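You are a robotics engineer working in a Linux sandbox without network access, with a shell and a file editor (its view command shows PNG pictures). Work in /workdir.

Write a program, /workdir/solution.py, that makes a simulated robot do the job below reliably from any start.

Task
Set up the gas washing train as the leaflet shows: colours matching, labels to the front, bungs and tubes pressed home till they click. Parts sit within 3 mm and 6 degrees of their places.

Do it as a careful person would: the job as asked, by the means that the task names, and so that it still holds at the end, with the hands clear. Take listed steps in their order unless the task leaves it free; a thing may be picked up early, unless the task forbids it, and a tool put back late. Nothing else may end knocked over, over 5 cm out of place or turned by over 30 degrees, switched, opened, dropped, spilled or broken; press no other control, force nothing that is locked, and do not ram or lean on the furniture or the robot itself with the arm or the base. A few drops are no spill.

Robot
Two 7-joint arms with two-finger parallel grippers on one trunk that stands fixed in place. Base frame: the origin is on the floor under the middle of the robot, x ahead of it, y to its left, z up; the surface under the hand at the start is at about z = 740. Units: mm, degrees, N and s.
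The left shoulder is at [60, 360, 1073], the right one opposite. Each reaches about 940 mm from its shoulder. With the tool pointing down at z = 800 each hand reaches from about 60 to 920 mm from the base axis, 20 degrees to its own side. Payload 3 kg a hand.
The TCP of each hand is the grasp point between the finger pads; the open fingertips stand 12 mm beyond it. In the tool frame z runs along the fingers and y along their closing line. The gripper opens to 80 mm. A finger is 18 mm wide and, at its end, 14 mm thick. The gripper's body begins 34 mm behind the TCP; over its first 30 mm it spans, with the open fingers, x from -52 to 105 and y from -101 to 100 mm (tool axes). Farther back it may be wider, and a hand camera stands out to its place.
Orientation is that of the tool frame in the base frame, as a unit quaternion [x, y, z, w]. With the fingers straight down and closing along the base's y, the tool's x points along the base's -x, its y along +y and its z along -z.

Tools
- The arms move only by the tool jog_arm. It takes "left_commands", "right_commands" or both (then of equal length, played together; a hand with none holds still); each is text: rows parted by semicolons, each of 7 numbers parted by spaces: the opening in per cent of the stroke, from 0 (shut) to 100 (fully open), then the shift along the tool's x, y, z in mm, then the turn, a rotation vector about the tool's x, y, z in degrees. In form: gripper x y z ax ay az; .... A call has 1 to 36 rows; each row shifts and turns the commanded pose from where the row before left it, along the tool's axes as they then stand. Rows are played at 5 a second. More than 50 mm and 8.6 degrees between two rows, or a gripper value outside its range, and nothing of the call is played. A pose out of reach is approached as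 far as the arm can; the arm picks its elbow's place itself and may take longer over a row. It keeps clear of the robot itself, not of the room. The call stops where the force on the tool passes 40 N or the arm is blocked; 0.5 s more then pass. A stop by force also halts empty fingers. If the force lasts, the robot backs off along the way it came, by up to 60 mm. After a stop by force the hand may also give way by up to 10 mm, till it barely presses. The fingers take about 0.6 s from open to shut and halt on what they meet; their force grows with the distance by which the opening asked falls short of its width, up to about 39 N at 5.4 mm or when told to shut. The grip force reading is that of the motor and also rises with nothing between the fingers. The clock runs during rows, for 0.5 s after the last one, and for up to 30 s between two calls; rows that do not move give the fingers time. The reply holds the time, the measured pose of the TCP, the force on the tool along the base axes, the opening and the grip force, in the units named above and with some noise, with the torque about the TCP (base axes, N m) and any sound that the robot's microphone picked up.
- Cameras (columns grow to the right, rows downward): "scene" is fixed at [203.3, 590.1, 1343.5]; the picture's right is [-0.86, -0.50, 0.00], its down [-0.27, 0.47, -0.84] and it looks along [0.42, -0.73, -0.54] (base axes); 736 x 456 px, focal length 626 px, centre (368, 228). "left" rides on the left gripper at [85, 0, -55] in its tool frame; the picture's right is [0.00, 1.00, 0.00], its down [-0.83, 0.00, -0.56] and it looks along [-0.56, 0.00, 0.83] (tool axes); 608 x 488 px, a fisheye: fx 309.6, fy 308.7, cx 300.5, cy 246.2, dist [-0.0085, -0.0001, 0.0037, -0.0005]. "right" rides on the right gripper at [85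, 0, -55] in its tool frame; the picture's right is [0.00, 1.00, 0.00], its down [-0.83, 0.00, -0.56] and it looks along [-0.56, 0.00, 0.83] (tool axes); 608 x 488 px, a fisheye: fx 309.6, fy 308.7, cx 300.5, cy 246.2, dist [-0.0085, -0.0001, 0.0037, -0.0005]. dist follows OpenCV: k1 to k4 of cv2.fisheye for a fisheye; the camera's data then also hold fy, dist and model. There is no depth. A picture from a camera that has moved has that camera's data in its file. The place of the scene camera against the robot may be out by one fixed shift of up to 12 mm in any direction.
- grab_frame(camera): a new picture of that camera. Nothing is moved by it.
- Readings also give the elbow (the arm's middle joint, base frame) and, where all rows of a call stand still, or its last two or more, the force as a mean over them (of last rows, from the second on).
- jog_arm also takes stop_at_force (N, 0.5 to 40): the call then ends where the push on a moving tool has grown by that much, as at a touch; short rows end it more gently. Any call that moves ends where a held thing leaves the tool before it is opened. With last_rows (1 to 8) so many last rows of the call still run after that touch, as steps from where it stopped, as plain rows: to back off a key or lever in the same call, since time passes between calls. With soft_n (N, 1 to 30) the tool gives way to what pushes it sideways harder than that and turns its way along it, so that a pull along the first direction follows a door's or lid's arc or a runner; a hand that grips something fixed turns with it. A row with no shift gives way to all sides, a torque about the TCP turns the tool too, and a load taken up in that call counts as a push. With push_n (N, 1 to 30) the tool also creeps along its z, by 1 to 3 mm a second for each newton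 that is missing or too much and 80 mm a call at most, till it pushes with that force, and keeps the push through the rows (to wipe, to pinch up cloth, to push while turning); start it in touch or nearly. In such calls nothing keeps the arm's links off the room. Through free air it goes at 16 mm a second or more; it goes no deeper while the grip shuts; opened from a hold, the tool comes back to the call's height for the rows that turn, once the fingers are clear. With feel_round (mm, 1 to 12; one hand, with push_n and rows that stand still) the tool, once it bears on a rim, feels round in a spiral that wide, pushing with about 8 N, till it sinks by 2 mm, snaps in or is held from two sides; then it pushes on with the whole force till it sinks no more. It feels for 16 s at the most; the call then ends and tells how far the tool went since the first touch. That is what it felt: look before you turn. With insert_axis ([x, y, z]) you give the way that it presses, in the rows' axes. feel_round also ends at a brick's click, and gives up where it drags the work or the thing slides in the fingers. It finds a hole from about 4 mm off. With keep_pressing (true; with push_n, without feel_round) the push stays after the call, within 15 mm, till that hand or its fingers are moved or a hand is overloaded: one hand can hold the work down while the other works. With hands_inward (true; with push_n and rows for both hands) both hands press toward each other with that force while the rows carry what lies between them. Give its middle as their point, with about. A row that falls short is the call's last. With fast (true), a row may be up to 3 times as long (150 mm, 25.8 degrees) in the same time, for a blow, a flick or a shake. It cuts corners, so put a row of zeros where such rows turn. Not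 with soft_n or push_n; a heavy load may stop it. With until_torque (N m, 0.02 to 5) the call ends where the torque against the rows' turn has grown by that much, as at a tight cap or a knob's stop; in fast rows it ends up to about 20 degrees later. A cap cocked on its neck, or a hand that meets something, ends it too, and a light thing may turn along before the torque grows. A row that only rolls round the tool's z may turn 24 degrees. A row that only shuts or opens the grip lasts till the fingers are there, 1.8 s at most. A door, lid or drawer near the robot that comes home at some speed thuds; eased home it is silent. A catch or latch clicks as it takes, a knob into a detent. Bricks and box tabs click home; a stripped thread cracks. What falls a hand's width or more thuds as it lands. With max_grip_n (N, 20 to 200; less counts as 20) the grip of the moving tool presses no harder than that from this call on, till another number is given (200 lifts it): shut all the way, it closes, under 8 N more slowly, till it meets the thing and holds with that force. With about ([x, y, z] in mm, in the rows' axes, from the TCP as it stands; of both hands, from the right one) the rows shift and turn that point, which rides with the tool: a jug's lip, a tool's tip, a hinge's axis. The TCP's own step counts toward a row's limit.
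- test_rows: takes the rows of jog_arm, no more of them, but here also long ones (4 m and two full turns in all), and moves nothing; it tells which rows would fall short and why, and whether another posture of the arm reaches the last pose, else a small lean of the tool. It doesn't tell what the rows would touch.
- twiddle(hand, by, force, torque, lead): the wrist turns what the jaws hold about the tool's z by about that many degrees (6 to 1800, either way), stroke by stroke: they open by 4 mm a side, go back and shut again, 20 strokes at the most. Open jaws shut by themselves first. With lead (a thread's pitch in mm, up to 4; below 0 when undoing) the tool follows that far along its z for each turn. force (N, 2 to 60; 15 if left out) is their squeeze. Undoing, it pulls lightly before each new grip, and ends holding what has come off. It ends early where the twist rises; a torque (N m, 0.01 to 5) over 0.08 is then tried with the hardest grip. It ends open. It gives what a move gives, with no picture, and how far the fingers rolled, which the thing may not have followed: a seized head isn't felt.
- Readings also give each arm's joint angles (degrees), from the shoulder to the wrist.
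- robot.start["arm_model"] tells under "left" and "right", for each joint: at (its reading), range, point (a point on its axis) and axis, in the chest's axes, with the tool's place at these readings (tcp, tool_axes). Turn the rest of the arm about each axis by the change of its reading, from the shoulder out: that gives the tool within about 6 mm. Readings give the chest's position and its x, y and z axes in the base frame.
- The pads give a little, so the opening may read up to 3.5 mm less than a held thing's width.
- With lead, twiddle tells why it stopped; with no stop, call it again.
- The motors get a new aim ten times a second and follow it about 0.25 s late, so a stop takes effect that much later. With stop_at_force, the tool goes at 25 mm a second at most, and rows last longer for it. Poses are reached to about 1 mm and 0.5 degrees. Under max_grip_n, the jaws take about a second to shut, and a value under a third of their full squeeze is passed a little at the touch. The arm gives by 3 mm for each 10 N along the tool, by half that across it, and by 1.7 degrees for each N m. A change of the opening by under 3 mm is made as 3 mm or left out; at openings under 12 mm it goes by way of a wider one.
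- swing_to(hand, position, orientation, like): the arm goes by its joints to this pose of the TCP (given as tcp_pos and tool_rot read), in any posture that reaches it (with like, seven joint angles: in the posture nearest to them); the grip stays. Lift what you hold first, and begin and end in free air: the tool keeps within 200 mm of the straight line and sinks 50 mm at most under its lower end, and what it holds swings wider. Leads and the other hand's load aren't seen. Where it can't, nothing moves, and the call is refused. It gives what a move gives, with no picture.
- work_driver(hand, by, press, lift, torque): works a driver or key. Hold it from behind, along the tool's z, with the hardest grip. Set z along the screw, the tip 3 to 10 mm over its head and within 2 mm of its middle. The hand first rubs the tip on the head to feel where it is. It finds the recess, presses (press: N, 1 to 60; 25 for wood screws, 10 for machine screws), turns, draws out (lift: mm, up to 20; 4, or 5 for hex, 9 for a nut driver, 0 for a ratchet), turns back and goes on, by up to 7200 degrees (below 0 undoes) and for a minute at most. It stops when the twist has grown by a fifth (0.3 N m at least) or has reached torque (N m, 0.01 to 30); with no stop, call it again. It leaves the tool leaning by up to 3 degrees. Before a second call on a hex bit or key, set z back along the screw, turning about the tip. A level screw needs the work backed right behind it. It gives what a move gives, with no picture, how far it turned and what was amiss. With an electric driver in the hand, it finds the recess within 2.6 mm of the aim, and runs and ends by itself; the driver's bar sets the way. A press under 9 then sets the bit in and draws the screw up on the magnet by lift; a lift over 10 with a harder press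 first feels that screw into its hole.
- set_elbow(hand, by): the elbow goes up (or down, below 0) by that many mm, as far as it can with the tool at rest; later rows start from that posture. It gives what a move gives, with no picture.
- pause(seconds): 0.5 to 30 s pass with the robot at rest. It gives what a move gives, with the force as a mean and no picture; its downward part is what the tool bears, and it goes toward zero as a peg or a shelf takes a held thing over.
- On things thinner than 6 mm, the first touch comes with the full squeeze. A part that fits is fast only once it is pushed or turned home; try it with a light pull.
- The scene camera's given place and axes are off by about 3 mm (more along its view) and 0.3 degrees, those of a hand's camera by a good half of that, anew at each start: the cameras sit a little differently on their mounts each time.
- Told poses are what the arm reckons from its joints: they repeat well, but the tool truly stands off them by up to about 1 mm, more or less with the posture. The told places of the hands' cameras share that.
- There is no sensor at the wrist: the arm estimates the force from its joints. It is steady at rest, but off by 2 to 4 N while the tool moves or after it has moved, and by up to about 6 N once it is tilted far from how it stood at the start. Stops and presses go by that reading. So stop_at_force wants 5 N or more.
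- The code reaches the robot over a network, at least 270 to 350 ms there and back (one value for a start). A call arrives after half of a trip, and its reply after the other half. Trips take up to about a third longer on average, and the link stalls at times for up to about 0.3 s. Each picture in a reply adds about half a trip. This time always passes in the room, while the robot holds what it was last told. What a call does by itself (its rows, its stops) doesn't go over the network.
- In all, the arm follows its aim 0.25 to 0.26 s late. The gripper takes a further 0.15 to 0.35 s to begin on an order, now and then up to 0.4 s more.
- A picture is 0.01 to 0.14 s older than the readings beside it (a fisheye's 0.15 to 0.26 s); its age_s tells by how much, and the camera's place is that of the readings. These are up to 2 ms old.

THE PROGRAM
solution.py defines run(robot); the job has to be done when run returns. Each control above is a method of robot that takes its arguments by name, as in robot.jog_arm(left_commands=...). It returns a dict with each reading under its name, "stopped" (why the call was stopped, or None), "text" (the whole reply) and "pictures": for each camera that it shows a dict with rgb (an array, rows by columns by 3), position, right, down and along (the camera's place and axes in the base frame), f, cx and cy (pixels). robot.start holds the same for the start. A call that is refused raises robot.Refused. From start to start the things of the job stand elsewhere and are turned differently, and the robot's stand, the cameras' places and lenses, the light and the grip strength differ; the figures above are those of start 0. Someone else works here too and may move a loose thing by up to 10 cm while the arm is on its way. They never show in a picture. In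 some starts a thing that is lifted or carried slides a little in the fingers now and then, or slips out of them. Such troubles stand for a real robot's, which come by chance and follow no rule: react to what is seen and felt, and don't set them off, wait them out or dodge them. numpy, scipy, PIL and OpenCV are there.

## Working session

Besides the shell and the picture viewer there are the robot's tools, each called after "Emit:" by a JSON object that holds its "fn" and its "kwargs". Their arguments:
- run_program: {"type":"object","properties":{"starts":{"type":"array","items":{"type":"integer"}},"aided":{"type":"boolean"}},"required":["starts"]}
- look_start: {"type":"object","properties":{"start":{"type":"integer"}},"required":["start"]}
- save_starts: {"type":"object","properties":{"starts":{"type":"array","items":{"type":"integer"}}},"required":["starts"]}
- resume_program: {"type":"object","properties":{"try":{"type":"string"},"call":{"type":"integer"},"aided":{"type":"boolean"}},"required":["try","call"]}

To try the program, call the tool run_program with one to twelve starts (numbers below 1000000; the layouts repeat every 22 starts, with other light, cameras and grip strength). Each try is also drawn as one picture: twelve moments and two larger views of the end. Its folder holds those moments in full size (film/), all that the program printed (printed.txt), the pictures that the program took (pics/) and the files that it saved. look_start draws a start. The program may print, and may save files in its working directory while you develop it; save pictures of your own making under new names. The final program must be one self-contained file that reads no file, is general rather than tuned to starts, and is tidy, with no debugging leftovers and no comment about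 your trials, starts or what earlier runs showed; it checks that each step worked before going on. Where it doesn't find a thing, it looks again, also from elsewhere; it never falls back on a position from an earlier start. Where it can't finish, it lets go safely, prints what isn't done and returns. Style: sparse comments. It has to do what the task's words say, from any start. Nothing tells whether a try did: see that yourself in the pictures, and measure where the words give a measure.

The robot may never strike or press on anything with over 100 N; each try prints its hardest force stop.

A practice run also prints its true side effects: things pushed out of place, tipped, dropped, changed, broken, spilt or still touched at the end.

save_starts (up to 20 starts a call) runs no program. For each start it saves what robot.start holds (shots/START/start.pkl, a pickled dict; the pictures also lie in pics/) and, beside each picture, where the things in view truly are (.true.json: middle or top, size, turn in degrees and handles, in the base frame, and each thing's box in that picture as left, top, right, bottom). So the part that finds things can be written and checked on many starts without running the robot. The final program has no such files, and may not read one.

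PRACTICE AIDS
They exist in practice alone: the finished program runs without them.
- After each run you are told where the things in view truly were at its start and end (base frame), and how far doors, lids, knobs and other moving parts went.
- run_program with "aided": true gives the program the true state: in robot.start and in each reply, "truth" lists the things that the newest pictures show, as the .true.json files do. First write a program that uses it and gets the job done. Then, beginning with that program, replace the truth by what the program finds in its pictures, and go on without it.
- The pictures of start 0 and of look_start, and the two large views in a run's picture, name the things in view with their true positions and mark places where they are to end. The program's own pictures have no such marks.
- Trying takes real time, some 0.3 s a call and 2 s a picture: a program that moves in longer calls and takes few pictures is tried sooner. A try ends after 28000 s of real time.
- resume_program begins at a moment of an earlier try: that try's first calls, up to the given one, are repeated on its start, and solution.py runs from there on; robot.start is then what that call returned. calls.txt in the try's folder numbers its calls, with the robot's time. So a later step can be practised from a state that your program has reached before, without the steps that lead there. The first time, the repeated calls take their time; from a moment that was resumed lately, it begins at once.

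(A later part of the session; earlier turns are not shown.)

```bash
cd /workdir; cat src/f_plan.py
```

```text
# ---------------------------------------------------------------- planning

BACK_OFF, HOVER = 25.0, 50.0
Move = collections.namedtuple("Move", "cost part arm grasp width slack goal fitting")


def cloud(xs, ys, zs, margin):
    """Points of the hand, each with the room that it wants round it."""
    return np.array([(*point, margin) for point in itertools.product(xs, ys, zs)], float)


@functools.cache
def hand_points(opening):
    """The hand in its tool frame, as groups of points; the first two groups are the fingers."""
    fingers = [np.vstack([cloud((-9, -3, 3, 9), opening / 2 + np.array(ys), (z,), 1.5)
                          for z, ys in ((12, (2, 8, 14)), (6, (0, 14)), (0, (0, 14)), (-6, (0, 15)), (-13, (8, 19)),
                                        (-20, (12, 24)), (-27, (12, 27)), (-33, (6, 27)))]) * (1, side, 1, 1)
               for side in (1, -1)]
    body = [np.vstack([cloud((-24, -12, 0, 12, 24), ys, (-34,), 6), cloud((-31, 31), ys, (-45, -62, -82, -105), 6)])
            for ys in np.linspace(-96, 96, 18).reshape(3, 6)]
    ends = [cloud((-22, -8, 8, 22), (y,), (-37, -50, -70, -90, -105), 6) for y in (-101, 101)]
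    camera = [cloud((74, 85, 97, 108), (-13, 0, 13), (-48, -66, -84), 6), cloud((45, 60), (-8, 8), (-75, -95), 6),
              cloud((-52, -42), (-16, 0, 16), (-44, -62, -80), 6)]
    wrist = [np.array([(*(48 * heading(a) - z * Z), 10) for a in range(0, 360, 30) for z in (120, 150, 185, 220)]),
             cloud((-30, 0, 30), (70, 90), (-112, -150), 8)]
    return fingers + body + ends + camera + wrist


def part_points(part, pose):
    groups = []
    for frame_, half, corner in part.solids_at(pose):
        rim = [(0, 0, 0)] if half[0] < 10 else [np.clip(40 * heading(a), -half, half) if corner < half[0]
                                                else half[0] * heading(a) for a in range(0, 360, 45)]
        points = [np.add(p, z * Z) for p in rim for z in np.linspace(-half[2], half[2], 2 + int(half[2] / 5))]
        groups.append(np.c_[apply(frame_, points), np.full(len(points), 1.5 + half[0] * (half[0] < 10))])
    return groups


def clearance(solids, poses, groups, most=30.0):
    """For each tool pose, how much room the points have to spare from the solids; below 0 if they hit the bench."""
    poses = np.asarray(poses)
    spare = np.full(len(poses), most)
    for group in groups if len(poses) else ():
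        points = carried(poses, group[:, :3])
        over_bench = (points[..., 2] - TABLE - group[:, 3]).min(1) + 1.5
        spare = np.where(over_bench < 0, np.minimum(spare, over_bench), spare)
        middles = points.mean(1)
        radius = np.linalg.norm(points[0] - middles[0], axis=1).max() + group[0, 3]
        for shape in solids:
            near = np.flatnonzero((distance(shape, middles) - radius < spare) & (spare > -8))
            if len(near):
                spare[near] = np.minimum(spare[near], (distance(shape, points[near]) - group[:, 3]).min(1))
    return spare


def aloft(poses, grasps):
    """For each pose of a part and each grasp, whether the hand points down with its body clear of the bench."""
    corners = np.array([(108, 0, -48), (-52, 0, -44), *itertools.product((-22, 22), (-101, 101), (-36,))])
    ups, which = np.unique(poses[:, 2].round(3), axis=0, return_inverse=True)
    lowest = np.min([ups @ (grasps @ np.r_[corner, 1]).T for corner in corners], 0)
    return ((lowest > TABLE + 4.5) & (ups[:, :3] @ grasps[:, :3, 2].T < -0.48))[which.ravel()]


def backed(poses, length=BACK_OFF):
    return np.asarray(poses) @ frame((0, 0, -length))


def above(poses):
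    """Where the open hand waits before it takes hold, and where it goes after letting go."""
    return raised(backed(poses), HOVER)


def upward(height):
    return [share * height * Z for share in (1 / 3, 2 / 3, 1)]


def parked(arm):
    return frame((440, arm.side * 350, 1100), tool_rotation(0))


class Planner:
    def __init__(self, arms, bench, parts):
        self.arms, self.bench, self.parts = arms, bench, parts
        self.fixed, self.rack = bench.solids(), Rack(bench.rack)

    @contextlib.contextmanager
    def supposing(self, poses):
        """Plans as if some parts had these other poses."""
        before = {part: part.pose for part in poses}
        for part, pose in poses.items():
            part.pose = pose
        yield
        for part, pose in before.items():
            part.pose = pose

    def solids(self, arm, *without):
        """All that the arm has to keep clear of."""
        shapes = list(self.fixed)
        for part in self.parts + [self.rack]:
            if part.pose is not None and part not in without:
                shapes += part.solids_at(part.pose)
        for other in self.arms:
            if arm not in (other, None):
                shapes.append(solid(parked(other)[:3, 3] + 200 * Z, (110, 110, 215)))
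        return shapes

    @staticmethod
    def link_room(arm, q, solids):
        """The room to spare round the elbow, the forearm and the wrist."""
        _, joints, axes = arm.kinematics.forward(q)
        spheres = [(joints[:, 3], 60 * axes[:, 3], 88), (joints[:, 3:5].mean(1), 65 * axes[:, 5], 72), (joints[:, 4], 70 * axes[:, 5], 60)]
        points = np.stack([middle + side * across for middle, across, _ in spheres for side in (-1, 0, 1)], 1)
        room = np.min([distance(shape, points) for shape in solids] + [points[..., 2] - TABLE], 0)
        return (room - np.repeat([radius for *_, radius in spheres], 3)).min(1)

    def arm_cost(self, arm, poses, solids):
        """How awkward the poses are for the arm; inf where it can't reach them or its links would hit something."""
        if not len(poses):
            return np.zeros(0)
        q, cost = arm.kinematics.solve(poses)
        spare = self.link_room(arm, q, solids)
        return np.where(spare > 0, cost + ramp(spare, 30, 0), np.inf)

    def station_cost(self, arm, part, tools, widths, shifts):
        """The cost of taking or leaving the part at these tool poses and openings; inf where it can't be done.

        The shifts lead the part from there into free air."""
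        solids, tools, daring = self.solids(arm, part), tools.reshape(-1, 4, 4), 4.5 * part.fallen
        spare, widths = np.full(len(tools), 30.0), np.resize(widths, len(tools))
        stages = [tools, backed(tools, BACK_OFF / 2), backed(tools), raised(backed(tools), HOVER / 2), above(tools)]
        stages += [frame(shift) @ tools for shift in shifts]
        for width, poses in itertools.product(set(widths), stages):
            rows = np.flatnonzero((widths == width) & (spare > 0))
            if len(rows):
                fingers, body = hand_points(width)[:2], hand_points(width)[2:]
                spare[rows] = np.min([spare[rows], clearance(solids, poses[rows], fingers, 10),
                                      clearance(solids, poses[rows], body, 10) + daring], 0)
        cost = np.where(spare > 0, 4 * ramp(spare, 10 + daring, 0) ** 2, np.inf)
        for poses, weight in ((tools, 2.0), (stages[4], 0.5), (stages[-1], 0.5)):
            rows = np.flatnonzero(np.isfinite(cost))
            cost[rows] += weight * self.arm_cost(arm, poses[rows], solids)
        return cost

    def way_out(self, part):
        """Shifts that take the part into free air: straight up, or first out from under something."""
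        if lean(part.pose) > 15:
            yaw, solids = bearing(part.pose[:3, 2]), self.solids(None, part)
            for length, way in [(0, 0), *itertools.product((30, 60, 90, 120), (180, 0, 90, -90))]:
                out = length * heading(yaw + way)
                shifts = [20 * Z + share * out for share in (np.linspace(0, 1, 4) if length else (0,))]
                shifts += [out + height * Z for height in (35, 55, 75, 95)]
                if clearance(solids, [frame(s) @ part.pose for s in shifts], part_points(part, np.eye(4))).min() > 2:
                    return shifts
        return upward(part.lift)

    def best_move(self, part, goals, fitting, goal_costs=0.0):
        """The best move that takes the part to one of the goals, or None."""
        grasps, widths, costs = part.grasp_table(fitting)
        rows = aloft(part.pose[None], grasps)[0]
        rows[rows] = clearance(part.solids_at(part.pose), part.pose @ grasps[rows], hand_points(0)[2:]) > -5
        grasps, widths, own_costs = grasps[rows], widths[rows], costs[rows]
        finals = part.swivelled(grasps) if fitting else grasps
        fits = aloft(goals, finals).T
        least = np.array([np.where(row, goal_costs, np.inf).min() for row in fits])
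        way_out, way_in, found = self.way_out(part), upward(part.hover if fitting else 25), []
        for arm in self.arms:
            costs = own_costs + sum(2 * (np.einsum("nij,ij->n", grasps[:, :3, :3], move.grasp[:3, :3]) > 2.9)
                                    for move in part.failures if move.arm is arm)
            narrow = self.station_cost(arm, part, part.pose @ grasps, widths + 8, way_out) + costs + 1
            rows = np.argsort(narrow + least)[:min(np.isfinite(narrow + least).sum(), 100)]
            wide = self.station_cost(arm, part, part.pose @ grasps[rows], widths[rows] + 16, way_out) + costs[rows]
            slacks = np.where(wide <= narrow[rows], 16, 8)
            bounds = np.minimum(wide, narrow[rows])[:, None] + np.where(fits[rows], goal_costs, np.inf)
            pairs, moves = np.argsort(bounds, axis=None)[:np.isfinite(bounds).sum()], []
            for first in range(0, min(len(pairs), 2400), 400):
                n, g = np.unravel_index(pairs[first:first + 400], bounds.shape)
                k = rows[n]
                total = bounds[n, g] + self.station_cost(arm, part, goals[g] @ finals[k], widths[k] + 8, way_in)
                moves += [Move(total[i], part, arm, grasps[k[i]], widths[k[i]], slacks[n[i]], goals[g[i]], fitting)
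                          for i in np.flatnonzero(np.isfinite(total))]
                if len(moves) > 40:
                    break
            found += moves
        found.sort(key=lambda move: move.cost)
        tries = found[:6] + found[6::max(len(found) // 10, 1)]
        return next((move for move in tries if self.has_way(move, way_out[-1], way_in[-1])), None)

    def has_way(self, move, lifted, hovering):
        """Whether the arm can get to the part, and with it to the goal."""
        arm, part, tool = move.arm, move.part, move.part.pose @ move.grasp
        hand = hand_points(move.width + move.slack)
        if self.route(arm, parked(arm), above(tool), hand) is None:
            return False
        with self.supposing({part: None}):
            grasp = part.swivelled(move.grasp[None])[0] if move.fitting else move.grasp
            load = part_points(part, inverse(grasp))
            return self.route(arm, frame(lifted) @ tool, frame(hovering) @ move.goal @ grasp, hand + load) is not None

    def still_free(self, move):
        """Whether the move's grasp can be taken where its part is now known to be."""
        part, opening = move.part, move.width + move.slack - 2
        return np.isfinite(self.station_cost(move.arm, part, part.pose @ move.grasp, opening, self.way_out(part))[0])

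    def touching(self, arm, part, spot):
        """The pose of the shut hand in which its fingertips bear on a spot of the part."""
        ways = list(itertools.product(range(0, 360, 30 if part.round else 180), (0, -15, 15, -30, 30)))
        tools = np.array([spot @ hold((0, 0, 0), yaw, pitch) @ frame((9 * np.sign(pitch), 0, -12)) for yaw, pitch in ways])
        costs = self.station_cost(arm, part, tools, 0, upward(20))
        return tools[np.argmin(costs + [abs(pitch) / 10 + gap(tool, arm.aim)[1] / 90 for tool, (_, pitch) in zip(tools, ways)])]

    def homes(self, part):
        """The poses in which the part may be let go in its seat, with room for the part itself."""
        homes = part.homes(part.home(self.bench.tray))
        if len(homes) == 1 or part.round:
            return homes
        solids = self.solids(None, part, *(p for seat, _ in part.seats[-1:] for p in (seat, seat.seats[0][0])))
        return homes[clearance(solids, raised(homes, -30), part_points(part, np.eye(4))) > 2]

    def fitting(self, part):
        """The best move that takes the part home; a fallen bottle or bung has to be stood up first."""
        return None if part.fallen and not isinstance(part, Tube) else self.best_move(part, self.homes(part), True)

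    @staticmethod
    def will_do(move):
        """Whether a move home is too easy to be worth putting the part down elsewhere first."""
        part = move and move.part
        return bool(move) and (move.cost < 7 + 4 * part.fallen or part.shifts or isinstance(part, Tube) and lean(part.pose) < 15)

    def at_its_turn(self, part):
        return self.supposing({p: p.home(self.bench.tray) for p in self.parts[:self.parts.index(part)] if not p.done})

    def open_places(self, part, resting):
        """Frames on the bench, well away from everything, over which the part can rest in this way."""
        solids = self.solids(None, part) + [s for p in self.parts for s in p.solids_at(self.bench.tray @ p.place)]
        spots = floor_grid(np.arange(430, 800, 20.0), np.arange(-330, 380, 20.0), TABLE + 10).reshape(-1, 3)
        room = np.minimum(np.min([distance(shape, spots) for shape in solids], 0), 125)
        room -= 0.1 * np.linalg.norm((spots[:, :2] - (560, 0)) * (1, 0.5), axis=1)
        chosen = []
        for _ in range(12):
            chosen.append(spots[room.argmax()])
            room[np.linalg.norm(spots - chosen[-1], axis=1) < 70] = -99
        places = np.array([upright(x, y, TABLE, yaw) for x, y, _ in chosen for yaw in range(0, 360, 30)])
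        return places[clearance(solids, raised(places @ resting, 8), part_points(part, np.eye(4))) > 18]

    def free_places(self, part):
        """Poses in which to let the part go on the open bench, and what it will cost to fit it from there."""
        places = self.open_places(part, part.resting())
        with self.supposing({part: raised(part.resting(), TABLE)}):
            grasps, widths, own_costs = part.grasp_table(True)
            best = np.argmin(own_costs + 99 * (clearance([], part.pose @ grasps, hand_points(widths[0] + 8)) < 0))
            homes = self.homes(part) @ part.swivelled(grasps)[best]
        tools, width, costs = places @ part.resting() @ grasps[best], widths[best], np.full(len(places), np.inf)
        for arm in self.arms:
            with self.at_its_turn(part):
                fitting = self.station_cost(arm, part, homes, width + 8, upward(part.hover)).min()
                costs = np.minimum(costs, fitting + self.station_cost(arm, part, tools, width + 30, upward(30)))
        lettings, extras = map(np.array, zip(*part.lettings(), *[(part.as_it_is(), 12)] * part.fallen))
        usable = np.isfinite(costs)
        return (places[usable, None] @ lettings).reshape(-1, 4, 4), (costs[usable, None] + extras).ravel()

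    def stand(self, held):
        """A pose of the held link on its tip, on the open bench, in which the hand can turn about it."""
        arm, part, on_tip = held.arm, held.part, frame(-np.array(held.part.tip))
        poses = self.open_places(part, on_tip) @ on_tip
        costs = sum(self.station_cost(arm, part, poses @ part.swivelled(held.grasp[None], share), 18, upward(30))
                    for share in (0, 1))
        return poses[np.argmin(costs + [sum(gap(pose @ held.grasp, arm.aim)) / 300 for pose in poses])]

    def aside(self, part, may_clear=True):
        """A move that puts the part, or else what hems it in, down in the open; None if there is none."""
        places, costs = self.free_places(part)
        if not len(places):
            return None
        move = self.best_move(part, places, False, costs)
        if move or not may_clear:
            return move
        for other in self.neighbours(part, part.pose, 130):
            with self.supposing({other: None}):
                helps = self.best_move(part, places, False, costs)
            move = self.aside(other, False) if helps else None
            if move:
                return move
        return None

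    def neighbours(self, part, pose, reach):
        """The loose parts within reach of the part at this pose, nearest first."""
        points = np.vstack(part_points(part, pose))[:, :3]
        gaps = {p: min(distance(shape, points).min() for shape in p.solids_at(p.pose))
                for p in self.parts if p is not part and not p.done and p.pose is not None}
        return sorted((p for p in gaps if gaps[p] < reach), key=gaps.get)

    def next_move(self, part):
        """The move that takes the part home, or one that makes way for that."""
        home = part.home(self.bench.tray)
        for other in self.neighbours(part, home, 10):
            return self.aside(other)
        move = self.fitting(part)
        if self.will_do(move):
            return move
        with self.supposing({p: None for p in self.neighbours(part, home, 60)}):
            hindered = move is None and self.fitting(part)
        if hindered:
            return self.aside(self.neighbours(part, home, 60)[0])
        return self.aside(part) or move

    def in_rack(self):
        tubes = [p for p in self.parts if isinstance(p, Tube) and p.pose is not None and lean(p.pose) < 15]
        return [p for p in tubes if distance(self.rack.solids_at(self.rack.pose)[1], apply(p.pose, p.tip)) < 70 and not p.done]

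    def slide(self, goal, *ignored):
        """The best move that slides the rack straight to the goal, or None."""
        rack, riders = self.rack, self.in_rack()
        grasps, widths, costs = rack.grasp_table(False)
        path = np.array([frame((goal - rack.pose)[:3, 3] * share) for share in np.linspace(0, 1, 25)])
        load = [group for p in riders for group in part_points(p, p.pose)]
        load += [np.c_[apply(rack.pose, lattice(range(-170, 171, 17), (-y, y), (z,))), np.zeros(42)] for y, z in ((31, 4), (12, 80))]
        solids, moves = self.solids(None, rack, *riders, *ignored), []
        if clearance(solids, path, load)[1:].min() < min(3, clearance(solids, path[:1], load)[0] - 1):
            return None
        for arm in self.arms:
            total = costs + self.station_cost(arm, rack, rack.pose @ grasps, 40, upward(0))
            with self.supposing({p: None for p in riders}):
                for shift in path[3::3]:
                    total += self.station_cost(arm, rack, shift @ rack.pose @ grasps, 36, upward(0)) / 8
            moves.append(Move(total.min(), rack, arm, grasps[total.argmin()], widths[0], 16, goal, False))
        return min((move for move in moves if np.isfinite(move.cost)), key=lambda move: move.cost, default=None)

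    def make_way(self, part):
        """The shortest slide of the rack after which the part can be picked up, or None."""
        shifts = itertools.product((0, 80, -80, 150, -150, 220, -220, 290, -290, 360), (0, 20, 40))
        for along, back in list(shifts)[1:]:
            shift = frame(self.rack.pose[:3, :3] @ (along, back, 0))
            move = self.slide(shift @ self.rack.pose, part)
            with self.supposing({p: shift @ p.pose for p in self.in_rack() + [self.rack]}):
                if move and self.aside(part, False):
                    return move
        return None

    def early_move(self, part):
        """A move into the open for a part that the ones before it would hem in; else None."""
        with self.at_its_turn(part):
            move = self.fitting(part)
            if self.will_do(move):
                return None
            later = self.aside(part, False) or move
        now = self.aside(part)
        return now if now and (later is None or now.cost < later.cost - 1.5) else None

    @staticmethod
    def detours(start, target, loaded):
        """Costs, extra heights and corners of ways between two points; a load goes round things rather than over."""
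        middle, across = (start + target)[:2] / 2, unit(np.cross(Z, target - start))[:2]
        drawn_in = (min(start[0], target[0], 620), middle[1])
        ways = [(extra + cost, extra, corners) for extra in (0, 12, 25, 45, 75, 110, 150, 200, 260)
                for cost, corners in ((0, (start[:2], target[:2])), (120, (drawn_in, drawn_in)))]
        for extra, bow in itertools.product((0, 12, 25), (-60, 60, -90, 90, -130, 130, -190, 190)) if loaded else ():
            cost, lane = extra + 15 + abs(bow) / 10, (target[0] + bow, target[1])
            ways += [(cost, extra, (middle + bow * across,) * 2), (cost + 4, extra, (start[:2], lane)),
                     (cost + 8, extra, ((lane[0], start[1]), lane))]
        return sorted(ways, key=lambda way: way[0])

    def route(self, arm, start, target, groups):
        """A clear path that the arm can follow to the target, as low as may be; None if there is none."""
        solids, low = self.solids(arm), min(start[2, 3], target[2, 3])
        joints = arm.kinematics.solve([start])[0][0]
        most = min(14, clearance(solids, [start, target], groups).min() - 1)
        best, best_spare = None, min(0, most - 1)
        for _, extra, corners in self.detours(start[:3, 3], target[:3, 3], len(groups) > len(hand_points(0))):
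            first, last = (raised(pose, max(low + extra - pose[2, 3], 0)) for pose in (start, target))
            ends = [frame((*corner, pose[2, 3] if np.allclose(corner, pose[:2, 3]) else low + extra), pose[:3, :3])
                    for corner, pose in zip(corners, (first, last))]
            for laps in (0, -1, 1):
                legs = [(start, first, 0), (first, ends[0], 0), (*ends, laps), (ends[1], last, 0), (last, target, 0)]
                legs = [leg for leg in legs if leg[2] or sum(gap(*leg[:2])) > 0.01] or legs[-1:]
                path = [pose for a, b, n in legs for pose in between(a, b, 30, n)]
                spare = clearance(solids, [pose for a, b, n in legs for pose in between(a, b, 12, n)], groups, 14).min()
                if spare > best_spare + 0.5 or spare >= most:
                    q = arm.kinematics.follow(joints, path)
                    if len(path) < 4 if q is None else self.link_room(arm, q[1:], solids).min() > -10:
                        best, best_spare = path, spare
                        if spare >= most:
                            return path
        return best
```

```bash
cd /workdir; cat src/g_job.py
```

```text
# ---------------------------------------------------------------- the job

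SURVEY = ((480, 330, 0), (480, 90, 0), (660, 70, 0), (660, 330, 0), (790, 290, -80), (780, 110, -130), (600, 330, -125))
TRIES = ((0, 0), (1.4, 0), (-1.4, 0), (0, 1.3), (0, -1.3), (0, 0), (2.7, 0), (-2.7, 0), (1.4, 1.4), (1.4, -1.4))


class Trouble(Exception):
    pass


class Job:
    def __init__(self, robot):
        readings = dict(robot.start)
        self.arms = [Arm(robot, name, readings) for name in HANDS]
        self.parts = parts_list()
        self.bench = self.planner = None
        self.held = self.way_back = None
        self.close_views = {}

    # ---- moving and looking

    def outline(self, arm):
        """The points of the hand and of what it holds."""
        load = part_points(self.held.part, inverse(self.held.grasp)) if self.held and self.held.arm is arm else []
        return hand_points(max(arm.width, arm.opening)) + load

    def sweep(self, arm, path):
        """Plays a path through free air; with a load in short stretches, to check on it."""
        solids = self.planner.solids(arm) if self.planner else [solid((600, -740, 1000), (900, 200, 900))]
        stretch = 4 if self.held else len(path)
        for first in range(0, len(path), stretch):
            stopped = arm.sweep(path[first:first + stretch], lambda q: Planner.link_room(arm, q, solids))
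            self.check_hold(stopped)
            if stopped:
                raise Trouble("the arm was stopped on its way")

    def travel(self, arm, target):
        path = self.planner.route(arm, arm.aim, target, self.outline(arm))
        if path is None:
            raise Trouble("no clear way")
        self.sweep(arm, path)
        if gap(arm.pose, target)[0] > 6:
            self.sweep(arm, between(arm.aim, target, 10))
        if gap(arm.pose, target)[0] > 6:
            raise Trouble("the arm fell short")

    def beginning_with(self, arm):
        return sorted(self.arms, key=lambda other: other is not arm)

    def park(self, arms):
        for arm in arms:
            if gap(arm.pose, parked(arm))[0] > 10:
                self.travel(arm, parked(arm))

    def look(self, arm, pose):
        """Pictures from both sides of a tool pose, or from higher up where there is no room."""
        across = unit(pose[:3, 1] * (1, 1, 0))
        across *= 1 if across @ (arm.aim - pose)[:3, 3] > 0 else -1
        solids, views = self.planner.solids(arm), []
        for side in (1, -1):
            poses = np.array([shifted(pose, side * reach * across + rise * Z)
                              for reach, rise in ((38, 0), (38, 25), (20, 0), (38, 55), (20, 55), (30, 95), (0, 0))])
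            free = (clearance(solids, poses, self.outline(arm)) > 5) & np.isfinite(self.planner.arm_cost(arm, poses, solids))
            self.travel(arm, poses[free.argmax()] if free.any() else pose)
            views.append(arm.view())
        return views

    def survey(self, inward):
        """Takes pictures of the whole bench from high above it with both hands."""
        views = []
        for arm in self.arms:
            pictures, arm.opening = [], 80.0
            poses = [frame((x - inward, arm.side * (y - inward), 990), tool_rotation(arm.side * yaw)) for x, y, yaw in SURVEY]
            for pose in poses + [parked(arm)]:
                with contextlib.suppress(Trouble):
                    self.sweep(arm, between(arm.aim, pose, 45))
                pictures += [arm.picture()] if len(pictures) < len(poses) else []
            if self.bench is None:
                arm.mount, arm.balance = calibrate_mount(pictures[:3], arm.width), white_balance(pictures[:2])
            views += [arm.view(picture) for picture in pictures]
        return views

    def search(self):
        """Finds the bench's fittings and all loose parts anew; looks from elsewhere too while any is missing."""
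        views = []
        for inward in (0, 45):
            views += self.survey(inward)
            self.bench = Bench(views, self.bench and self.bench.tray)
            loose = [part for part in self.parts if not part.done]
            for part in loose:
                part.pose, part.fallen = part.find(views, self.bench), False
            doubtful = [part for part in loose if part.pose is None or part.last_seen is not None]
            for part in doubtful:
                part.find_anyhow(views, Planner(self.arms, self.bench, self.parts).solids(None, *doubtful))
                if part.pose is not None and not part.fallen:
                    part.last_seen = None
            if all(part.pose is not None for part in self.parts):
                break
        self.bench.note_clutter(views, self.parts)
        self.planner = Planner(self.arms, self.bench, self.parts)

    def begin(self):
        for arm in self.arms:
            arm.move(parked(arm), 45)
        self.search()

    # ---- taking hold

    def locate(self, part, views, shift):
        """Measures where the part is from close by. Returns whether it is turned about as was thought."""
        before = part.pose
        if part.fallen:
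            pose, score = part.refit_fallen(views, self.planner.solids(None, part), before, len(views) > 2 and [np.eye(3)])
            there = score > 0.5
        else:
            pose, share = part.refit(views, self.bench)
            there = share > 0.25 and part.shown(views[-1], pose) > 0.18
        if not there or np.linalg.norm(apply(pose, part.anchor) - apply(before, part.anchor)) > shift:
            raise Trouble(f"the {part.name} isn't where it was")
        part.pose = pose
        return not part.fallen or gap(pose, before)[1] < 25

    def take(self, move):
        """Lifts the part. Returns False, having touched nothing, if a close look calls for another move."""
        arm, part, grasp = move.arm, move.part, move.grasp
        self.park(self.beginning_with(arm)[1:])
        views, self.close_views = self.close_views.get(part), {}
        if views is None:
            arm.opening = 80.0
            inward = np.clip(-part.pose[:3, :3] @ grasp[:3, 3] * (1, 1, 0), -65, 65)
            views = self.look(arm, shifted(above(part.pose @ grasp), inward))
            if not self.locate(part, views, 30) or not self.planner.still_free(move):
                self.close_views = {part: views}
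                return False
        arm.grip(move.width + move.slack)
        self.travel(arm, above(part.pose @ grasp))
        if arm.move(backed(part.pose @ grasp), 5, stop_at_force=12):
            raise Trouble(f"the hand met something over the {part.name}")
        views.append(arm.view())
        self.locate(part, views, 5)
        if arm.move(part.pose @ grasp, 4, stop_at_force=9):
            if gap(arm.pose, part.pose @ grasp)[0] > 3:
                raise Trouble(f"the hand met something at the {part.name}")
            arm.play([raised(arm.aim, 1)])
        miss = inverse(part.pose @ grasp) @ arm.pose
        grasp = nudged(grasp, np.r_[miss[:3, 3], rotvec(miss[:3, :3])] * (1, 0, 1, 0, 1, 0))  # the pads centre the part
        arm.grip(0)
        if not max(move.width - 8, 2) < arm.width < move.width + 5:
            raise Trouble(f"the fingers missed the {part.name}")
        way_out = [frame(shift) @ arm.aim for shift in [0 * Z] + self.planner.way_out(part)]
        self.held, part.pose = move._replace(grasp=grasp, width=arm.width), None
        self.way_back = [tool @ inverse(grasp) for tool in way_out[::-1]]
        stopped = arm.play(through(way_out, 5), stop_at_force=14)
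        self.check_hold(stopped)
        if stopped:
            raise Trouble(f"the {part.name} doesn't come free")
        return True

    def check_hold(self, stopped=None):
        held = self.held
        if held and ("left the tool" in (stopped or "") or abs(held.arm.width - held.width) > held.part.give):
            held.arm.rest()
            if held.arm.width < 2:
                self.held = None
                raise Trouble(f"the {held.part.name} slipped out")
            self.held = held._replace(width=held.arm.width)
            raise Trouble(f"the {held.part.name} slid in the fingers")

    def check_grasp(self, views, more=lambda pose, view: [], adopt=True):
        """Measures how the part sits in the fingers. A measure that isn't adopted only helps with the part's turn."""
        held, views = self.held, [view.moved(self.held.arm.mount) for view in views]
        grasp, share = held.part.fit_held(views, held.grasp, more)
        if isinstance(held.part, Tube) and share < (0.6 if held.part.fallen else 0.4):
            starts = [raised(held.grasp, slide) for slide in (4, 8, 13)]
            starts += [nudged(held.grasp, x) for x in np.r_[np.eye(6), -np.eye(6)] * (3, 1, 3, 6, 6, 6) if held.part.fallen]
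            other = max((held.part.fit_held(views, start, more) for start in starts), key=lambda fit: fit[1])
            grasp, share = other if other[1] > max(share + 0.12, 0.42) else (grasp, share)
        if not isinstance(held.part, Tube) and (share < 0.5 or gap(grasp, held.grasp)[0] > (4 if adopt else 2.2)):
            raise Trouble(f"the {held.part.name} slid in the fingers")
        if not adopt:
            grasp = upright(0, 0, 0, rotvec((grasp @ inverse(held.grasp))[:3, :3])[2] / 2) @ held.grasp
        if share > 0.3:
            self.held = held._replace(grasp=grasp)

    def let_go(self, pose):
        arm, part = self.held.arm, self.held.part
        opening, self.held, part.pose = self.held.width + 11, None, pose
        arm.grip(opening)
        arm.play(between(arm.aim, backed(arm.aim), 6) + between(backed(arm.aim), above(arm.aim), 20))

    # ---- putting down and fitting

    def lower(self, arm, home, bottom, catches, force=7):
        """Goes down to a height over the tool pose home, slowly where a touch is due. Returns the height reached."""
        top = height = arm.pose[2, 3] - home[2, 3]
        path = []
        while height > bottom:
            height -= 1.2 if any(-3 < height - catch < 6 for catch in catches) else 4
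            path.append(raised(arm.aim, height - top))
        self.check_hold(arm.play(path, stop_at_force=force))
        return arm.pose[2, 3] - home[2, 3]

    def put_down(self):
        arm, part, goal = self.held.arm, self.held.part, self.held.goal
        self.travel(arm, raised(goal @ self.held.grasp, 25))
        self.lower(arm, goal @ self.held.grasp, -8, (0,))
        self.let_go(None if part.fallen else goal)
        part.shifts += 1
        part.fallen = isinstance(part, (Link, DryingTube))
        part.last_seen = goal[:3, 3] if part.fallen else None

    def slide(self):
        arm = self.held.arm
        arm.play(between(arm.aim, self.held.goal @ self.held.grasp, 10), stop_at_force=15)
        self.let_go(None)

    def swivel(self):
        """Stands a link that is held by its leg on its tip, and turns the hand more upright about it."""
        arm, part, grasp = self.held.arm, self.held.part, self.held.grasp
        grasps = [part.swivelled(grasp[None], share)[0] for share in np.linspace(0, 1, 10)]
        if gap(grasp, grasps[-1])[1] > 1:
            stand = self.planner.stand(self.held)
            self.travel(arm, raised(stand @ grasp, 25))
            self.lower(arm, stand @ grasp, -8, (0,))
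            pressed = raised(arm.aim, -4) @ inverse(grasp)
            self.held, self.way_back = self.held._replace(grasp=grasps[-1]), [raised(stand, 25), stand]
            self.check_hold(arm.play([pressed @ g for g in grasps] + [raised(pressed @ grasps[-1], z) for z in (0, 6, 30)]))

    def seat(self, views):
        """Where the held part goes, as these views show it."""
        arm, part, goal = self.held.arm, self.held.part, self.held.goal
        others = [shape for p in self.parts if p.done and isinstance(p, Tube) for shape in p.solids_at(p.pose)]
        to_part = inverse(self.held.grasp @ arm.mount)
        home = part.home(self.bench.tray, [view.without(part.solids_at(view.pose @ to_part) + others) for view in views])
        if part.round or part.fallen:
            return shifted(goal, apply(home, part.tip) - apply(goal, part.tip))
        return home

    def sight_tip(self, home):
        """Holds a tube's tip in front of the bung's bare top, and measures both in one picture."""
        arm, part, bung = self.held.arm, self.held.part, self.held.part.seats[-1][0]
        tool = raised(home @ self.held.grasp, part.catches[0] + 12)
        eye, tip = apply(tool, arm.mount[:3, 3]), apply(raised(home, part.catches[0] + 12), part.tip)
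        behind = eye + (tip - eye) * (eye[2] - bung.pose[2, 3]) / (eye[2] - tip[2])
        spots = apply(bung.pose, [r * heading(a) for r in (11, 13) for a in range(0, 360, 15)])
        trails = spots[:, None] + np.arange(-3, 13, 1.5)[:, None] * unit((behind - eye) * (1, 1, 0))
        poses = np.array([shifted(tool, spot - behind) for spot in spots])
        solids = self.planner.solids(arm)
        room = clearance(solids, poses, self.outline(arm), 4) - np.minimum(self.planner.arm_cost(arm, poses, solids), 30)
        score = (bung.bare(apply(inverse(bung.pose), trails), 3.5) * np.linspace(2, 1, trails.shape[1])).sum(1)
        self.travel(arm, poses[np.argmax(score + 2 * room)])
        view = arm.view()
        top = arm.mount @ inverse(view.pose) @ bung.pose
        for with_end in (False, True):
            self.check_grasp([view], functools.partial(part.tip_outlines, top=top, with_end=with_end))
        return self.seat([view])

    def line_up(self, beyond, aside):
        """Brings the held part just over its opening, or a little off it as the camera sees it. Returns its home."""
        arm, part, goal = self.held.arm, self.held.part, self.held.goal
        views = self.look(arm, raised(goal @ self.held.grasp, part.hover))
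        self.check_grasp(views)
        home = self.seat(views)
        if isinstance(part, Tube):
            for _ in range(3):
                before, home = self.held.grasp, self.sight_tip(home)
                if np.linalg.norm(apply(inverse(before), part.tip) - apply(inverse(self.held.grasp), part.tip)) < 4:
                    break
        else:
            self.travel(arm, raised(home @ self.held.grasp, part.catches[0] + 11))
            self.check_grasp([arm.view()], adopt=False)
        sight = unit((apply(home, part.tip) - apply(home @ self.held.grasp, arm.mount[:3, 3])) * (1, 1, 0))
        tool = raised(shifted(home, beyond * sight + aside * np.cross(Z, sight)) @ self.held.grasp, part.catches[0] + 6)
        arm.move(tool, 6)
        arm.settle(tool, apply(inverse(self.held.grasp), part.tip))
        return home

    def insert(self, home):
        """Lowers the part into its opening. Returns how high over its home it came to rest."""
        arm, part = self.held.arm, self.held.part
        tool, bottom = home @ self.held.grasp, self.held.goal[2, 3] - home[2, 3] - 1.5
        height = self.lower(arm, tool, bottom, part.catches + (0,))
        if height > 6 and isinstance(part, Bottle):
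            arm.rest(5, push_n=10, feel_round=4, insert_axis=(-arm.aim[2, :3]).tolist())
        rubs = part.entered < height < part.catches[0] - 8 and not part.fallen
        if height > bottom + 4.5 and (isinstance(part, Bottle) or part.round or rubs):
            height = self.lower(arm, tool, bottom, part.catches + (0,), 12)
        return height

    @staticmethod
    def press(arm, unloaded, most, firm=0):
        """Presses down till it clicks and the force is firm. Returns the height reached."""
        start = arm.aim
        while arm.force[2] - unloaded[2] < (firm if "snap" in arm.heard else most) and gap(start, arm.aim)[0] < 55:
            if arm.move(raised(arm.aim, -1.4), 0.7):
                break
        lowest = arm.pose[2, 3]
        arm.move(raised(arm.aim, max(arm.force[2] - unloaded[2], 0) / 2.6), 3)
        return lowest

    def push(self, arm, part, home):
        """Presses the part down with the shut fingertips. Returns how high over its home it stays."""
        self.park(self.beginning_with(arm)[1:])
        arm.grip(0)
        arm.heard, start = "", part.pose[2, 3] - home[2, 3] + 14
        for spot in part.crown[:1 if part.done else None]:
            tool = self.planner.touching(arm, part, home @ frame(spot))
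            self.travel(arm, raised(tool, start))
            unloaded = arm.force
            height = self.lower(arm, tool, -5, part.catches + (1,))
            if -4 < height < 8 or not isinstance(part, Tube):
                height = self.press(arm, unloaded, 33, part.firm) - tool[2, 3]
            arm.move(raised(tool, start), 6)
            if "snap" in arm.heard or not -4 < height < 8:
                break
        arm.move(raised(arm.aim, HOVER), 20)
        return height

    def push_home(self, arm, part):
        """Finishes a part that stands in its opening, with either hand; forgets where it is if it isn't there."""
        home, height = part.home(self.bench.tray), np.inf
        for arm in self.beginning_with(arm):
            try:
                height = self.push(arm, part, home)
                break
            except Trouble:
                self.clear_away(arm)
        if abs(height) < 4 and "snap" not in arm.heard and not part.done:
            print(f"The {part.name} is down but didn't click.")
        part.done |= abs(height) < 4
        part.pose = home if part.done else raised(home, height) if isinstance(part, Bung) and 0 < height < 20 else None

    def fit(self):
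        arm, part = self.held.arm, self.held.part
        hanging = isinstance(part, Link) and part.fallen
        self.swivel()
        for offset in TRIES:
            home = self.line_up(*part.leeway * np.array(offset))
            arm.heard, unloaded = "", arm.force
            height = self.insert(home)
            if height < part.entered + 30 * hanging:
                break
            arm.move(raised(arm.aim, part.catches[0] + 15 - height), 4, stop_at_force=14)
        else:
            raise Trouble(f"the {part.name} doesn't go in")
        if hanging:
            return self.let_go(None)
        if not isinstance(part, (Bottle, Link)):
            self.press(arm, unloaded, 30)
        part.done = isinstance(part, Bottle) or not isinstance(part, Link) and "snap" in arm.heard
        self.let_go(home if part.done else raised(home, height))
        return None if part.done else self.push_home(arm, part)

    # ---- the whole job

    def put_back(self):
        """Takes the held part back the way it came, with room for how far it may have slid; else sets it down below.

        A link that is well into its seat is left hanging there."""
        arm, part, way = self.held.arm, self.held.part, [pose @ self.held.grasp for pose in self.way_back]
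        depth = 0
        if self.held.fitting:
            x, y, z = apply(arm.pose @ inverse(self.held.grasp), part.tip) - apply(part.home(self.bench.tray), part.tip)
            depth = (part.catches[0] - z) * (np.hypot(x, y) < 10)
        if isinstance(part, Link) and depth > 20:
            self.let_go(None)
        elif min(gap(arm.pose, pose)[0] for pose in through(way, 2)) > 4:
            self.held = self.held._replace(grasp=raised(self.held.grasp, 30))
            try:
                arm.move(raised(arm.aim, 35 + max(depth, 0)), 5, stop_at_force=14)
                self.travel(arm, raised(way[0], 30))
            except Trouble:
                way = [frame((*arm.aim[:2, 3], way[-1][2, 3]), arm.aim[:3, :3])]
        if self.held:
            ahead = [pose for pose in way if pose[2, 3] < arm.aim[2, 3] + 1]
            arm.play(through([arm.aim] + ahead + [raised(way[-1], -3)], 2.5), stop_at_force=8)
            self.let_go(None)

    def clear_away(self, arm):
        """Puts down what the hand holds and takes it out of the way."""
        if self.held:
            self.put_back()
        for _ in range(3):
            with contextlib.suppress(Trouble):
                if gap(arm.pose, parked(arm))[0] > 10:
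                    arm.grip(max(arm.width + 10, arm.opening))
                    arm.move(above(arm.aim), 8, stop_at_force=14)
                return self.park([arm])
        return None

    def carry_out(self, move):
        """Makes the move. Where it fails or leaves a part in doubt, clears the hands away and looks at everything."""
        part = move.part
        try:
            if move.fitting and isinstance(part, Link) and np.less(gap(part.pose, move.goal), (26, 3)).all():
                self.push_home(move.arm, part)
            elif self.take(move):
                (self.fit if move.fitting else self.slide if isinstance(part, Rack) else self.put_down)()
            if part.pose is not None:
                return
        except Trouble as trouble:
            print(f"{trouble}: looking again.")
            part.failures.append(move)
        if self.held:
            self.put_back()
        part.last_seen = move.arm.pose[:3, 3]
        for arm in self.beginning_with(move.arm):
            self.clear_away(arm)
        self.search()

    def next_move(self, part):
        """The next move for the part; if there is none, looks for it and all else once more, however it may lie."""
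        move = part.pose is not None and self.planner.next_move(part)
        if not move:
            if part.pose is not None:
                part.last_seen = part.pose[:3, 3]
            for arm in self.arms:
                self.clear_away(arm)
            self.search()
            move = part.pose is not None and (self.planner.next_move(part) or self.planner.make_way(part))
        return move

    def work(self):
        self.begin()
        rack = self.bench.rack
        for part in self.parts[1:]:
            for _ in range(4):
                move = part.pose is not None and not part.shifts and self.planner.early_move(part)
                if not move:
                    break
                self.carry_out(move)
        for part in 2 * self.parts:
            if part.done or not all(seat.done for seat, _ in part.seats):
                continue
            for _ in range(10):
                move = not part.done and self.next_move(part)
                if not move:
                    break
                self.carry_out(move)
        if any(arm.popped for arm in self.arms):
            for part in self.parts:
                if part.done and isinstance(part, Tube):
                    self.push_home(self.arms[int(part.pose[1, 3] < 0)], part)
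        for _ in range(3):
            move = gap(self.bench.rack, rack)[0] > 20 and self.planner.slide(rack)
            if move:
                self.carry_out(move)

    def end(self):
        for part in self.parts:
            if not part.done:
                print(f"The {part.name} isn't in place.")
        for arm in self.beginning_with(self.held and self.held.arm) if self.planner else ():
            self.clear_away(arm)


def run(robot):
    job = Job(robot)
    try:
        job.work()
    except Exception as error:  # whatever went wrong, nothing is to stay in the hands
        print(f"Can't go on: {error!r}")
    job.end()
```

```bash
cd /workdir; cat /tmp/t52.txt; cat dev/t52.py; cat dev/hook.py; cat dev/inject.py dev/drop.py; cat lg ov resume build
```

```text
69 blue lin l88  | L2 w12 -179/0>-120/0 l88 t4 | L3 w10 -30/34>160/27 FIT y-110 t1 | R0 w12 70/0>90/0 FIT y-90 t1
69 yellow l l139  **none t149
70 blue lin l88  | L4 w10 -131/34>140/27 FIT y50 t1 | R0 w12 -130/0>90/0 FIT y-90 t2
70 yellow l l90  | L6 w10 10/7>-180/7 l88 t8 | L3 w10 0/34>-180/27 FIT y90 t3 | R2 w12 -90/15>90/15 FIT y-90 t1
71 blue lin l88  | L4 w10 -118/34>-140/27 FIT y130 t1 | R0 w12 -50/0>90/0 FIT y-90 t1
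73 blue lin l88  | L3 w10 9/34>140/27 FIT y-130 t1 | R0 w12 50/0>90/0 FIT y-90 t1
73 yellow l l150  | R17 w10 -177/16>153/16 l149 t34 | R5 w10 167/34>-160/27 FIT y110 t1 | R0 w12 -70/0>90/0 FIT y-90 t1
76 blue lin l88  | L4 w10 -109/34>140/27 FIT y50 t1 | R0 w12 -130/0>90/0 FIT y-90 t1
76 yellow l l88  | L7 w10 -145/7>-38/7 l88 t12 | L3 w10 -30/34>-180/27 FIT y90 t3 | R2 w12 -90/15>90/15 FIT y-90 t1
78 blue lin l88  | L3 w10 -86/34>140/27 FIT y50 t1 | R0 w12 -130/0>90/0 FIT y-90 t1
78 yellow l l91  | L4 w10 -86/34>-180/27 FIT y90 t3 | R2 w12 -90/15>90/15 FIT y-90 t1
65 blue lin l145  | L26 w6 177/35>-63/35 l144 t11 | L3 w10 -63/34>160/27 FIT y70 t1 | L2 w12 -110/15>90/15 FIT y-90 t1
import sys; sys.path.insert(0,'/workdir/dev')
from t41 import *
from t51 import play
for kind in sys.argv[1:]:
  for s in list(samples(kind))+[s for s in old_samples() if kind in s['name']]:
    if s['tilt']==0: continue
    P,part,s0,score=found(s); part.fallen=True
    for p in P.parts[:P.parts.index(part)]: p.pose=P.bench.tray@p.place; p.done=True
    print(s['id'],s['name'][:8],f"l{s['tilt']:.0f}",play(P,part),flush=True)


import pickle, json, traceback, time as _time
NAMES={'red bottle':'generator bottle','blue bottle':'wash bottle','yellow bottle':'trap bottle'}
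def _f(x):
    if isinstance(x,np.ndarray) and x.shape==(4,4): return f'[{x[0,3]:.1f} {x[1,3]:.1f} {x[2,3]:.1f} y{bearing(x[:,0] if lean(x)<45 or lean(x)>135 else x[:,2]):.1f} l{lean(x):.1f}]'
    if isinstance(x,np.ndarray): return str(np.round(x,1).tolist())
    if isinstance(x,float): return f'{x:.2f}'
    return str(x)
class Proxy:
    def __init__(s, robot):
        s.r=robot; s.Refused=robot.Refused; s.k=0; s.start=robot.start; s.n=0; s.truth={}; s.log=open('log.txt','w'); s.views=[]; s.fits=[]; s.fresh=[]; s.moved=[]; s.states={}
        for t in s.start.get('truth',[]): s.truth[t['name']]=t
    def __getattr__(s,name):
        f=getattr(s.r,name)
        def g(**k):
            try: r=f(**k)
            except s.Refused as e: s.say('REFUSED',name,e); raise
            s.n+=1
            s.fresh=[t['name'] for t in r.get('truth',[])]
            for t in r.get('truth',[]): s.truth[t['name']]=t
            h='left' if 'left_commands' in k or k.get('hand')=='left' else 'right'
            if name=='grab_frame': s.log.write(f"{s.n} pic {k['camera']}\n"); r['pictures'][k['camera']]['n']=s.n; r['pictures'][k['camera']]['k']=s.k; s.k+=1
            else:
                o=' '.join(f'{a[:4]}={b}' for a,b in k.items() if not a.endswith('commands') and a not in ('hand','position','orientation','like','insert_axis'))
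                s.log.write(f"{s.n} t{r.get('clock')} {name[:3]} {h[0]} {o} p{r.get(h+'_tcp_pos')} w{r.get(h+'_width')} F{r.get(h+'_contact_force')} q{[round(x) for x in r.get(h+'_joint angles',[])]} {(r.get('stopped') or '')[:110]} {r.get('heard') or ''}\n")
            if 'feel_round' in k: s.say('feel',[l for l in r['text'].split('\n') if 'feel' in l or 'felt' in l or 'touch' in l][:2])
            s.log.flush()
            return r
        return g
    def say(s,*a):
        s.log.write(f'#{s.n} '+' '.join(map(_f,a))+'\n'); s.log.flush()
    def tr(s,n):
        n=NAMES.get(n,n); t=s.truth.get(n); return f"T{'' if n in s.fresh else '(old)'}{[int(c) for c in t['centre']]} y{t['yaw']:.0f} l{t['tilt']}" if t else ''
    def close(s):
        pickle.dump((s.views,s.fits),open('rec.pkl','wb')); pickle.dump(s.states,open('states.pkl','wb'))
def instrument(R):
    def wrap_(cls,name,after):
        f=cls.__dict__[name]
        def g(self,*a,**k):
            r=f(self,*a,**k); after(self,r,*a); return r
        setattr(cls,name,g)
    view0=Arm.view
    def view(self,picture=None):
        picture=picture or self.picture(); v=view0(self,picture); v.id=len(R.views)
        R.views.append(dict(pic={a:b for a,b in picture.items() if a!='rgb'},pose=v.pose,opening=v.opening,balance=self.balance,hand=self.name,mount=self.mount,truth={n:R.truth[n] for n in R.fresh})); return v
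    Arm.view=view
    def refit(p,r,views,bench):
        R.fits.append(('refit',p.name,[v.id for v in views],p.pose,r)); R.say('refit',p.name,len(views),r[0],r[1],float(p.shown(views[-1],r[0])),R.tr(p.name))
    for c in (Part,Funnel,Rack): wrap_(c,'refit',refit)
    def held(p,r,views,grasp,more=None):
        R.fits.append(('held',p.name,[v.id for v in views],grasp,r,[(s.name,s.pose) for s,x in p.seats])); d=inverse(r[0])@grasp
        R.say('held',p.name,len(views),np.r_[d[:3,3],rotvec(d[:3,:3])],'tip',apply(inverse(r[0]),p.tip)-apply(inverse(grasp),p.tip),r[1])
    wrap_(Part,'fit_held',held)
    def home(p,r,tray,views=()):
        if len(views): R.fits.append(('home',p.name,[v.id for v in views],tray,r,[(s.name,s.pose) for s,x in p.seats])); R.say('home',p.name,r,'vs tray',(r-tray@p.place)[:2,3])
    for c in (Part,Bottle): wrap_(c,'home',home)
    lo=Job.locate
    def locate(j,p,views,shift):
        b=p.pose
        try: return lo(j,p,views,shift)
        finally:
            if p.fallen: R.fits.append(('fallen',p.name,[v.id for v in views],b,p.pose)); R.say('locate',p.name,len(views),b,p.pose,R.tr(p.name))
    Job.locate=locate
    wrap_(Part,'likeliest',lambda p,r,views,solids: R.say('likeliest',p.name,[views[0].id,views[-1].id],r[0],float(r[1]),'usual',p.pose,R.tr(p.name)))
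    wrap_(Job,'search',lambda j,r: R.say('search',' '.join(f"{p.name[:1]+p.name.split()[1][:2]}{'D' if p.done else '?' if p.pose is None else 'F' if p.fallen else '.'}" for p in j.parts)))
    wrap_(Job,'swivel',lambda j,r: R.say('swivel',j.held.arm.pose@inverse(j.held.grasp),R.tr(j.held.part.name)) if j.held.part.fallen else None)
    wrap_(Job,'lower',lambda j,r,*a: R.say('lower',float(r)))
    pr=Job.press
    def press(arm,*a):
        r=pr(arm,*a); R.say('press','snap' in arm.heard,float(r),arm.heard.split()); return r
    Job.press=staticmethod(press)
    def save(j):
        R.states[R.n]=pickle.dumps(dict(bench={a:b for a,b in j.bench.__dict__.items() if a not in('grid','covered')},parts=[(p.pose,p.done,p.shifts,p.fallen,p.last_seen) for p in j.parts],arms=[{a:(b.__dict__ if a=='kinematics' else b) for a,b in x.__dict__.items() if a not in('robot','readings')} for x in j.arms],readings={a:b for a,b in j.arms[0].readings.items() if a not in('pictures','truth')}))
    wrap_(Job,'search',lambda j,r: save(j))
    co=Job.carry_out
    def carry_out(j,m):
        R.say('=== MOVE',m.part.name,m.arm.name,'fit' if m.fitting else 'aside',float(m.cost),'tool',m.part.pose@m.grasp,'to',m.goal@m.grasp,f'cpu{_time.process_time():.0f}')
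        save(j)
        return co(j,m)
    Job.carry_out=carry_out
    w0=Job.work
    def work(j):
        try: w0(j)
        except Exception as e:
            R.say(traceback.format_exc())
            if type(e).__name__=='_Stop': j.end=lambda: None
            raise
    Job.work=work
    T0=Trouble.__init__
    def ti(self,*a): R.say('!!! TROUBLE',*a); T0(self,*a)
    Trouble.__init__=ti
_run=run
def run(robot):
    global R; R=Proxy(robot); instrument(R); R.n=globals().get('FIRST',0)
    try: _run(R)
    except Exception as e: R.say(traceback.format_exc()); print("" if type(e).__name__=="_Stop" else traceback.format_exc()[-400:])
    finally: R.close()

_begin0=Job.begin
def _begin1(j):
    st=j.arms[0].robot.start; RNG.seed(int(st['left_tcp_pos'][0]*10+st['right_tcp_pos'][1]*10))
    if RNG.random()<0.7:
        n=RNG.choice(['blue bottle','yellow bottle','red bottle','red bung','blue bung','yellow bung'])
        DROPS[n]=RNG.choice([30,70]) if 'bottle' in n else 0
    DROPS[RNG.choice(['blue link tube','yellow link tube','drying tube','thistle funnel'])]=0
    R.say('DROPS',DROPS); _begin0(j)
Job.begin=_begin1

import random
DROPS={}; RNG=random.Random(0)
_sweep=Job.sweep
def _dropping(j,arm,path):
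    if j.held and DROPS.get(j.held.part.name) is not None and len(path)>2:
        rise=DROPS.pop(j.held.part.name)
        path=[raised(p,min(rise,25*(i+1))) for i,p in enumerate(path)]
        k=RNG.randrange(3 if rise else 0,max(len(path)-1,4 if rise else 1))
        _sweep(j,arm,path[:k]) if k else None
        R.say('DROP',j.held.part.name,arm.pose)
        arm.opening=j.held.width+22; arm.play((path[k:] or path[-1:])[:3]); arm.play([raised(arm.aim,40)]); arm.grip(0)
        j.check_hold('left the tool')
    return _sweep(j,arm,path)
Job.sweep=_dropping
#!/bin/bash
# ./lg RUN FROM TO [width] : log lines for calls FROM..TO without pictures and joints
awk -v a=$2 -v b=$3 '{n=$1; sub("#","",n)} n+0>=a && n+0<=b && $2!="pic"' /workdir/runs/$1*/log.txt | sed -E 's/ t[0-9.]+ / /; s/stopped in row ([0-9]+) \((left|right) hand\): /STOP\1 /; s/the force on the tool changed by as much.*/force/; s/, /,/g' | if [ -z "$Q" ]; then sed -E 's/ q\[[^]]*\]//'; else cat; fi | cut -c1-${4:-150}
#!/bin/bash
# ./ov RUN... : the moves of a run in brief
for r in "$@"; do for d in /workdir/runs/$r*; do echo -n "== ${d##*/}"; grep -E "MOVE|TROUBLE|^#[0-9]+ (lower|press|DROP)" $d/log.txt | sed -E 's/ tool .*//; s/=== MOVE //; s/ (left|right) / /; s/ tube//; s/thistle //; s/!!! TROUBLE/!!/; s/(red|blue|yellow) (bo|bu|li)[a-z]*/\1\2/; s/red/r/; s/blue/b/; s/yellow/y/; s/funnel/fun/; s/drying/dry/' | awk '{ if ($2=="lower") printf(" %.0f", $3); else if ($2=="DROP") printf(" DROP"); else if ($2=="press") printf(" P%s",substr($3,1,1)); else if ($2=="!!") {printf(" !%s-%s-%s",substr($1,2),$(NF-1),$NF)} else printf(" |%s %s%s",substr($1,2),$2,($3=="fit"?"":">"))}' | cut -c1-${W:-700}; echo; done; done
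#!/bin/bash
# ./resume RUN CALL [devfiles]: builds a solution that carries on from the state logged at that call
cd /workdir
python3 - "$1" "$2" > /tmp/res.py <<'P'
import sys,glob,pickle,base64
st=pickle.load(open(glob.glob(f'runs/{sys.argv[1]}*')[0]+'/states.pkl','rb'))[int(sys.argv[2])]
print(f'''
import base64
FIRST={sys.argv[2]}
_S=pickle.loads(base64.b64decode({base64.b64encode(st)!r}))
def _arm(self,robot,name,readings):
    readings.update({{a:b for a,b in _S['readings'].items() if a not in robot.start}})
    self.__dict__=dict(_S['arms'][HANDS.index(name)],robot=robot,readings=readings)
    k=Kinematics.__new__(Kinematics); k.__dict__=self.kinematics; self.kinematics=k
Arm.__init__=_arm
def _begin(self):
    self.bench=Bench.__new__(Bench); self.bench.__dict__=_S['bench']
    for p,s in zip(self.parts,_S['parts']): p.pose,p.done,p.shifts,p.fallen,p.last_seen=(s+(False,None))[:5]
    self.planner=Planner(self.arms,self.bench,self.parts)
Job.begin=_begin
''')
P
shift; shift
./build dev/hook.py /tmp/res.py "$@"
#!/bin/bash
cd /workdir
cat src/*.py > solution.py
for f in "$@"; do cat $f >> solution.py; done
python3 -m py_compile solution.py && wc -l solution.py
```

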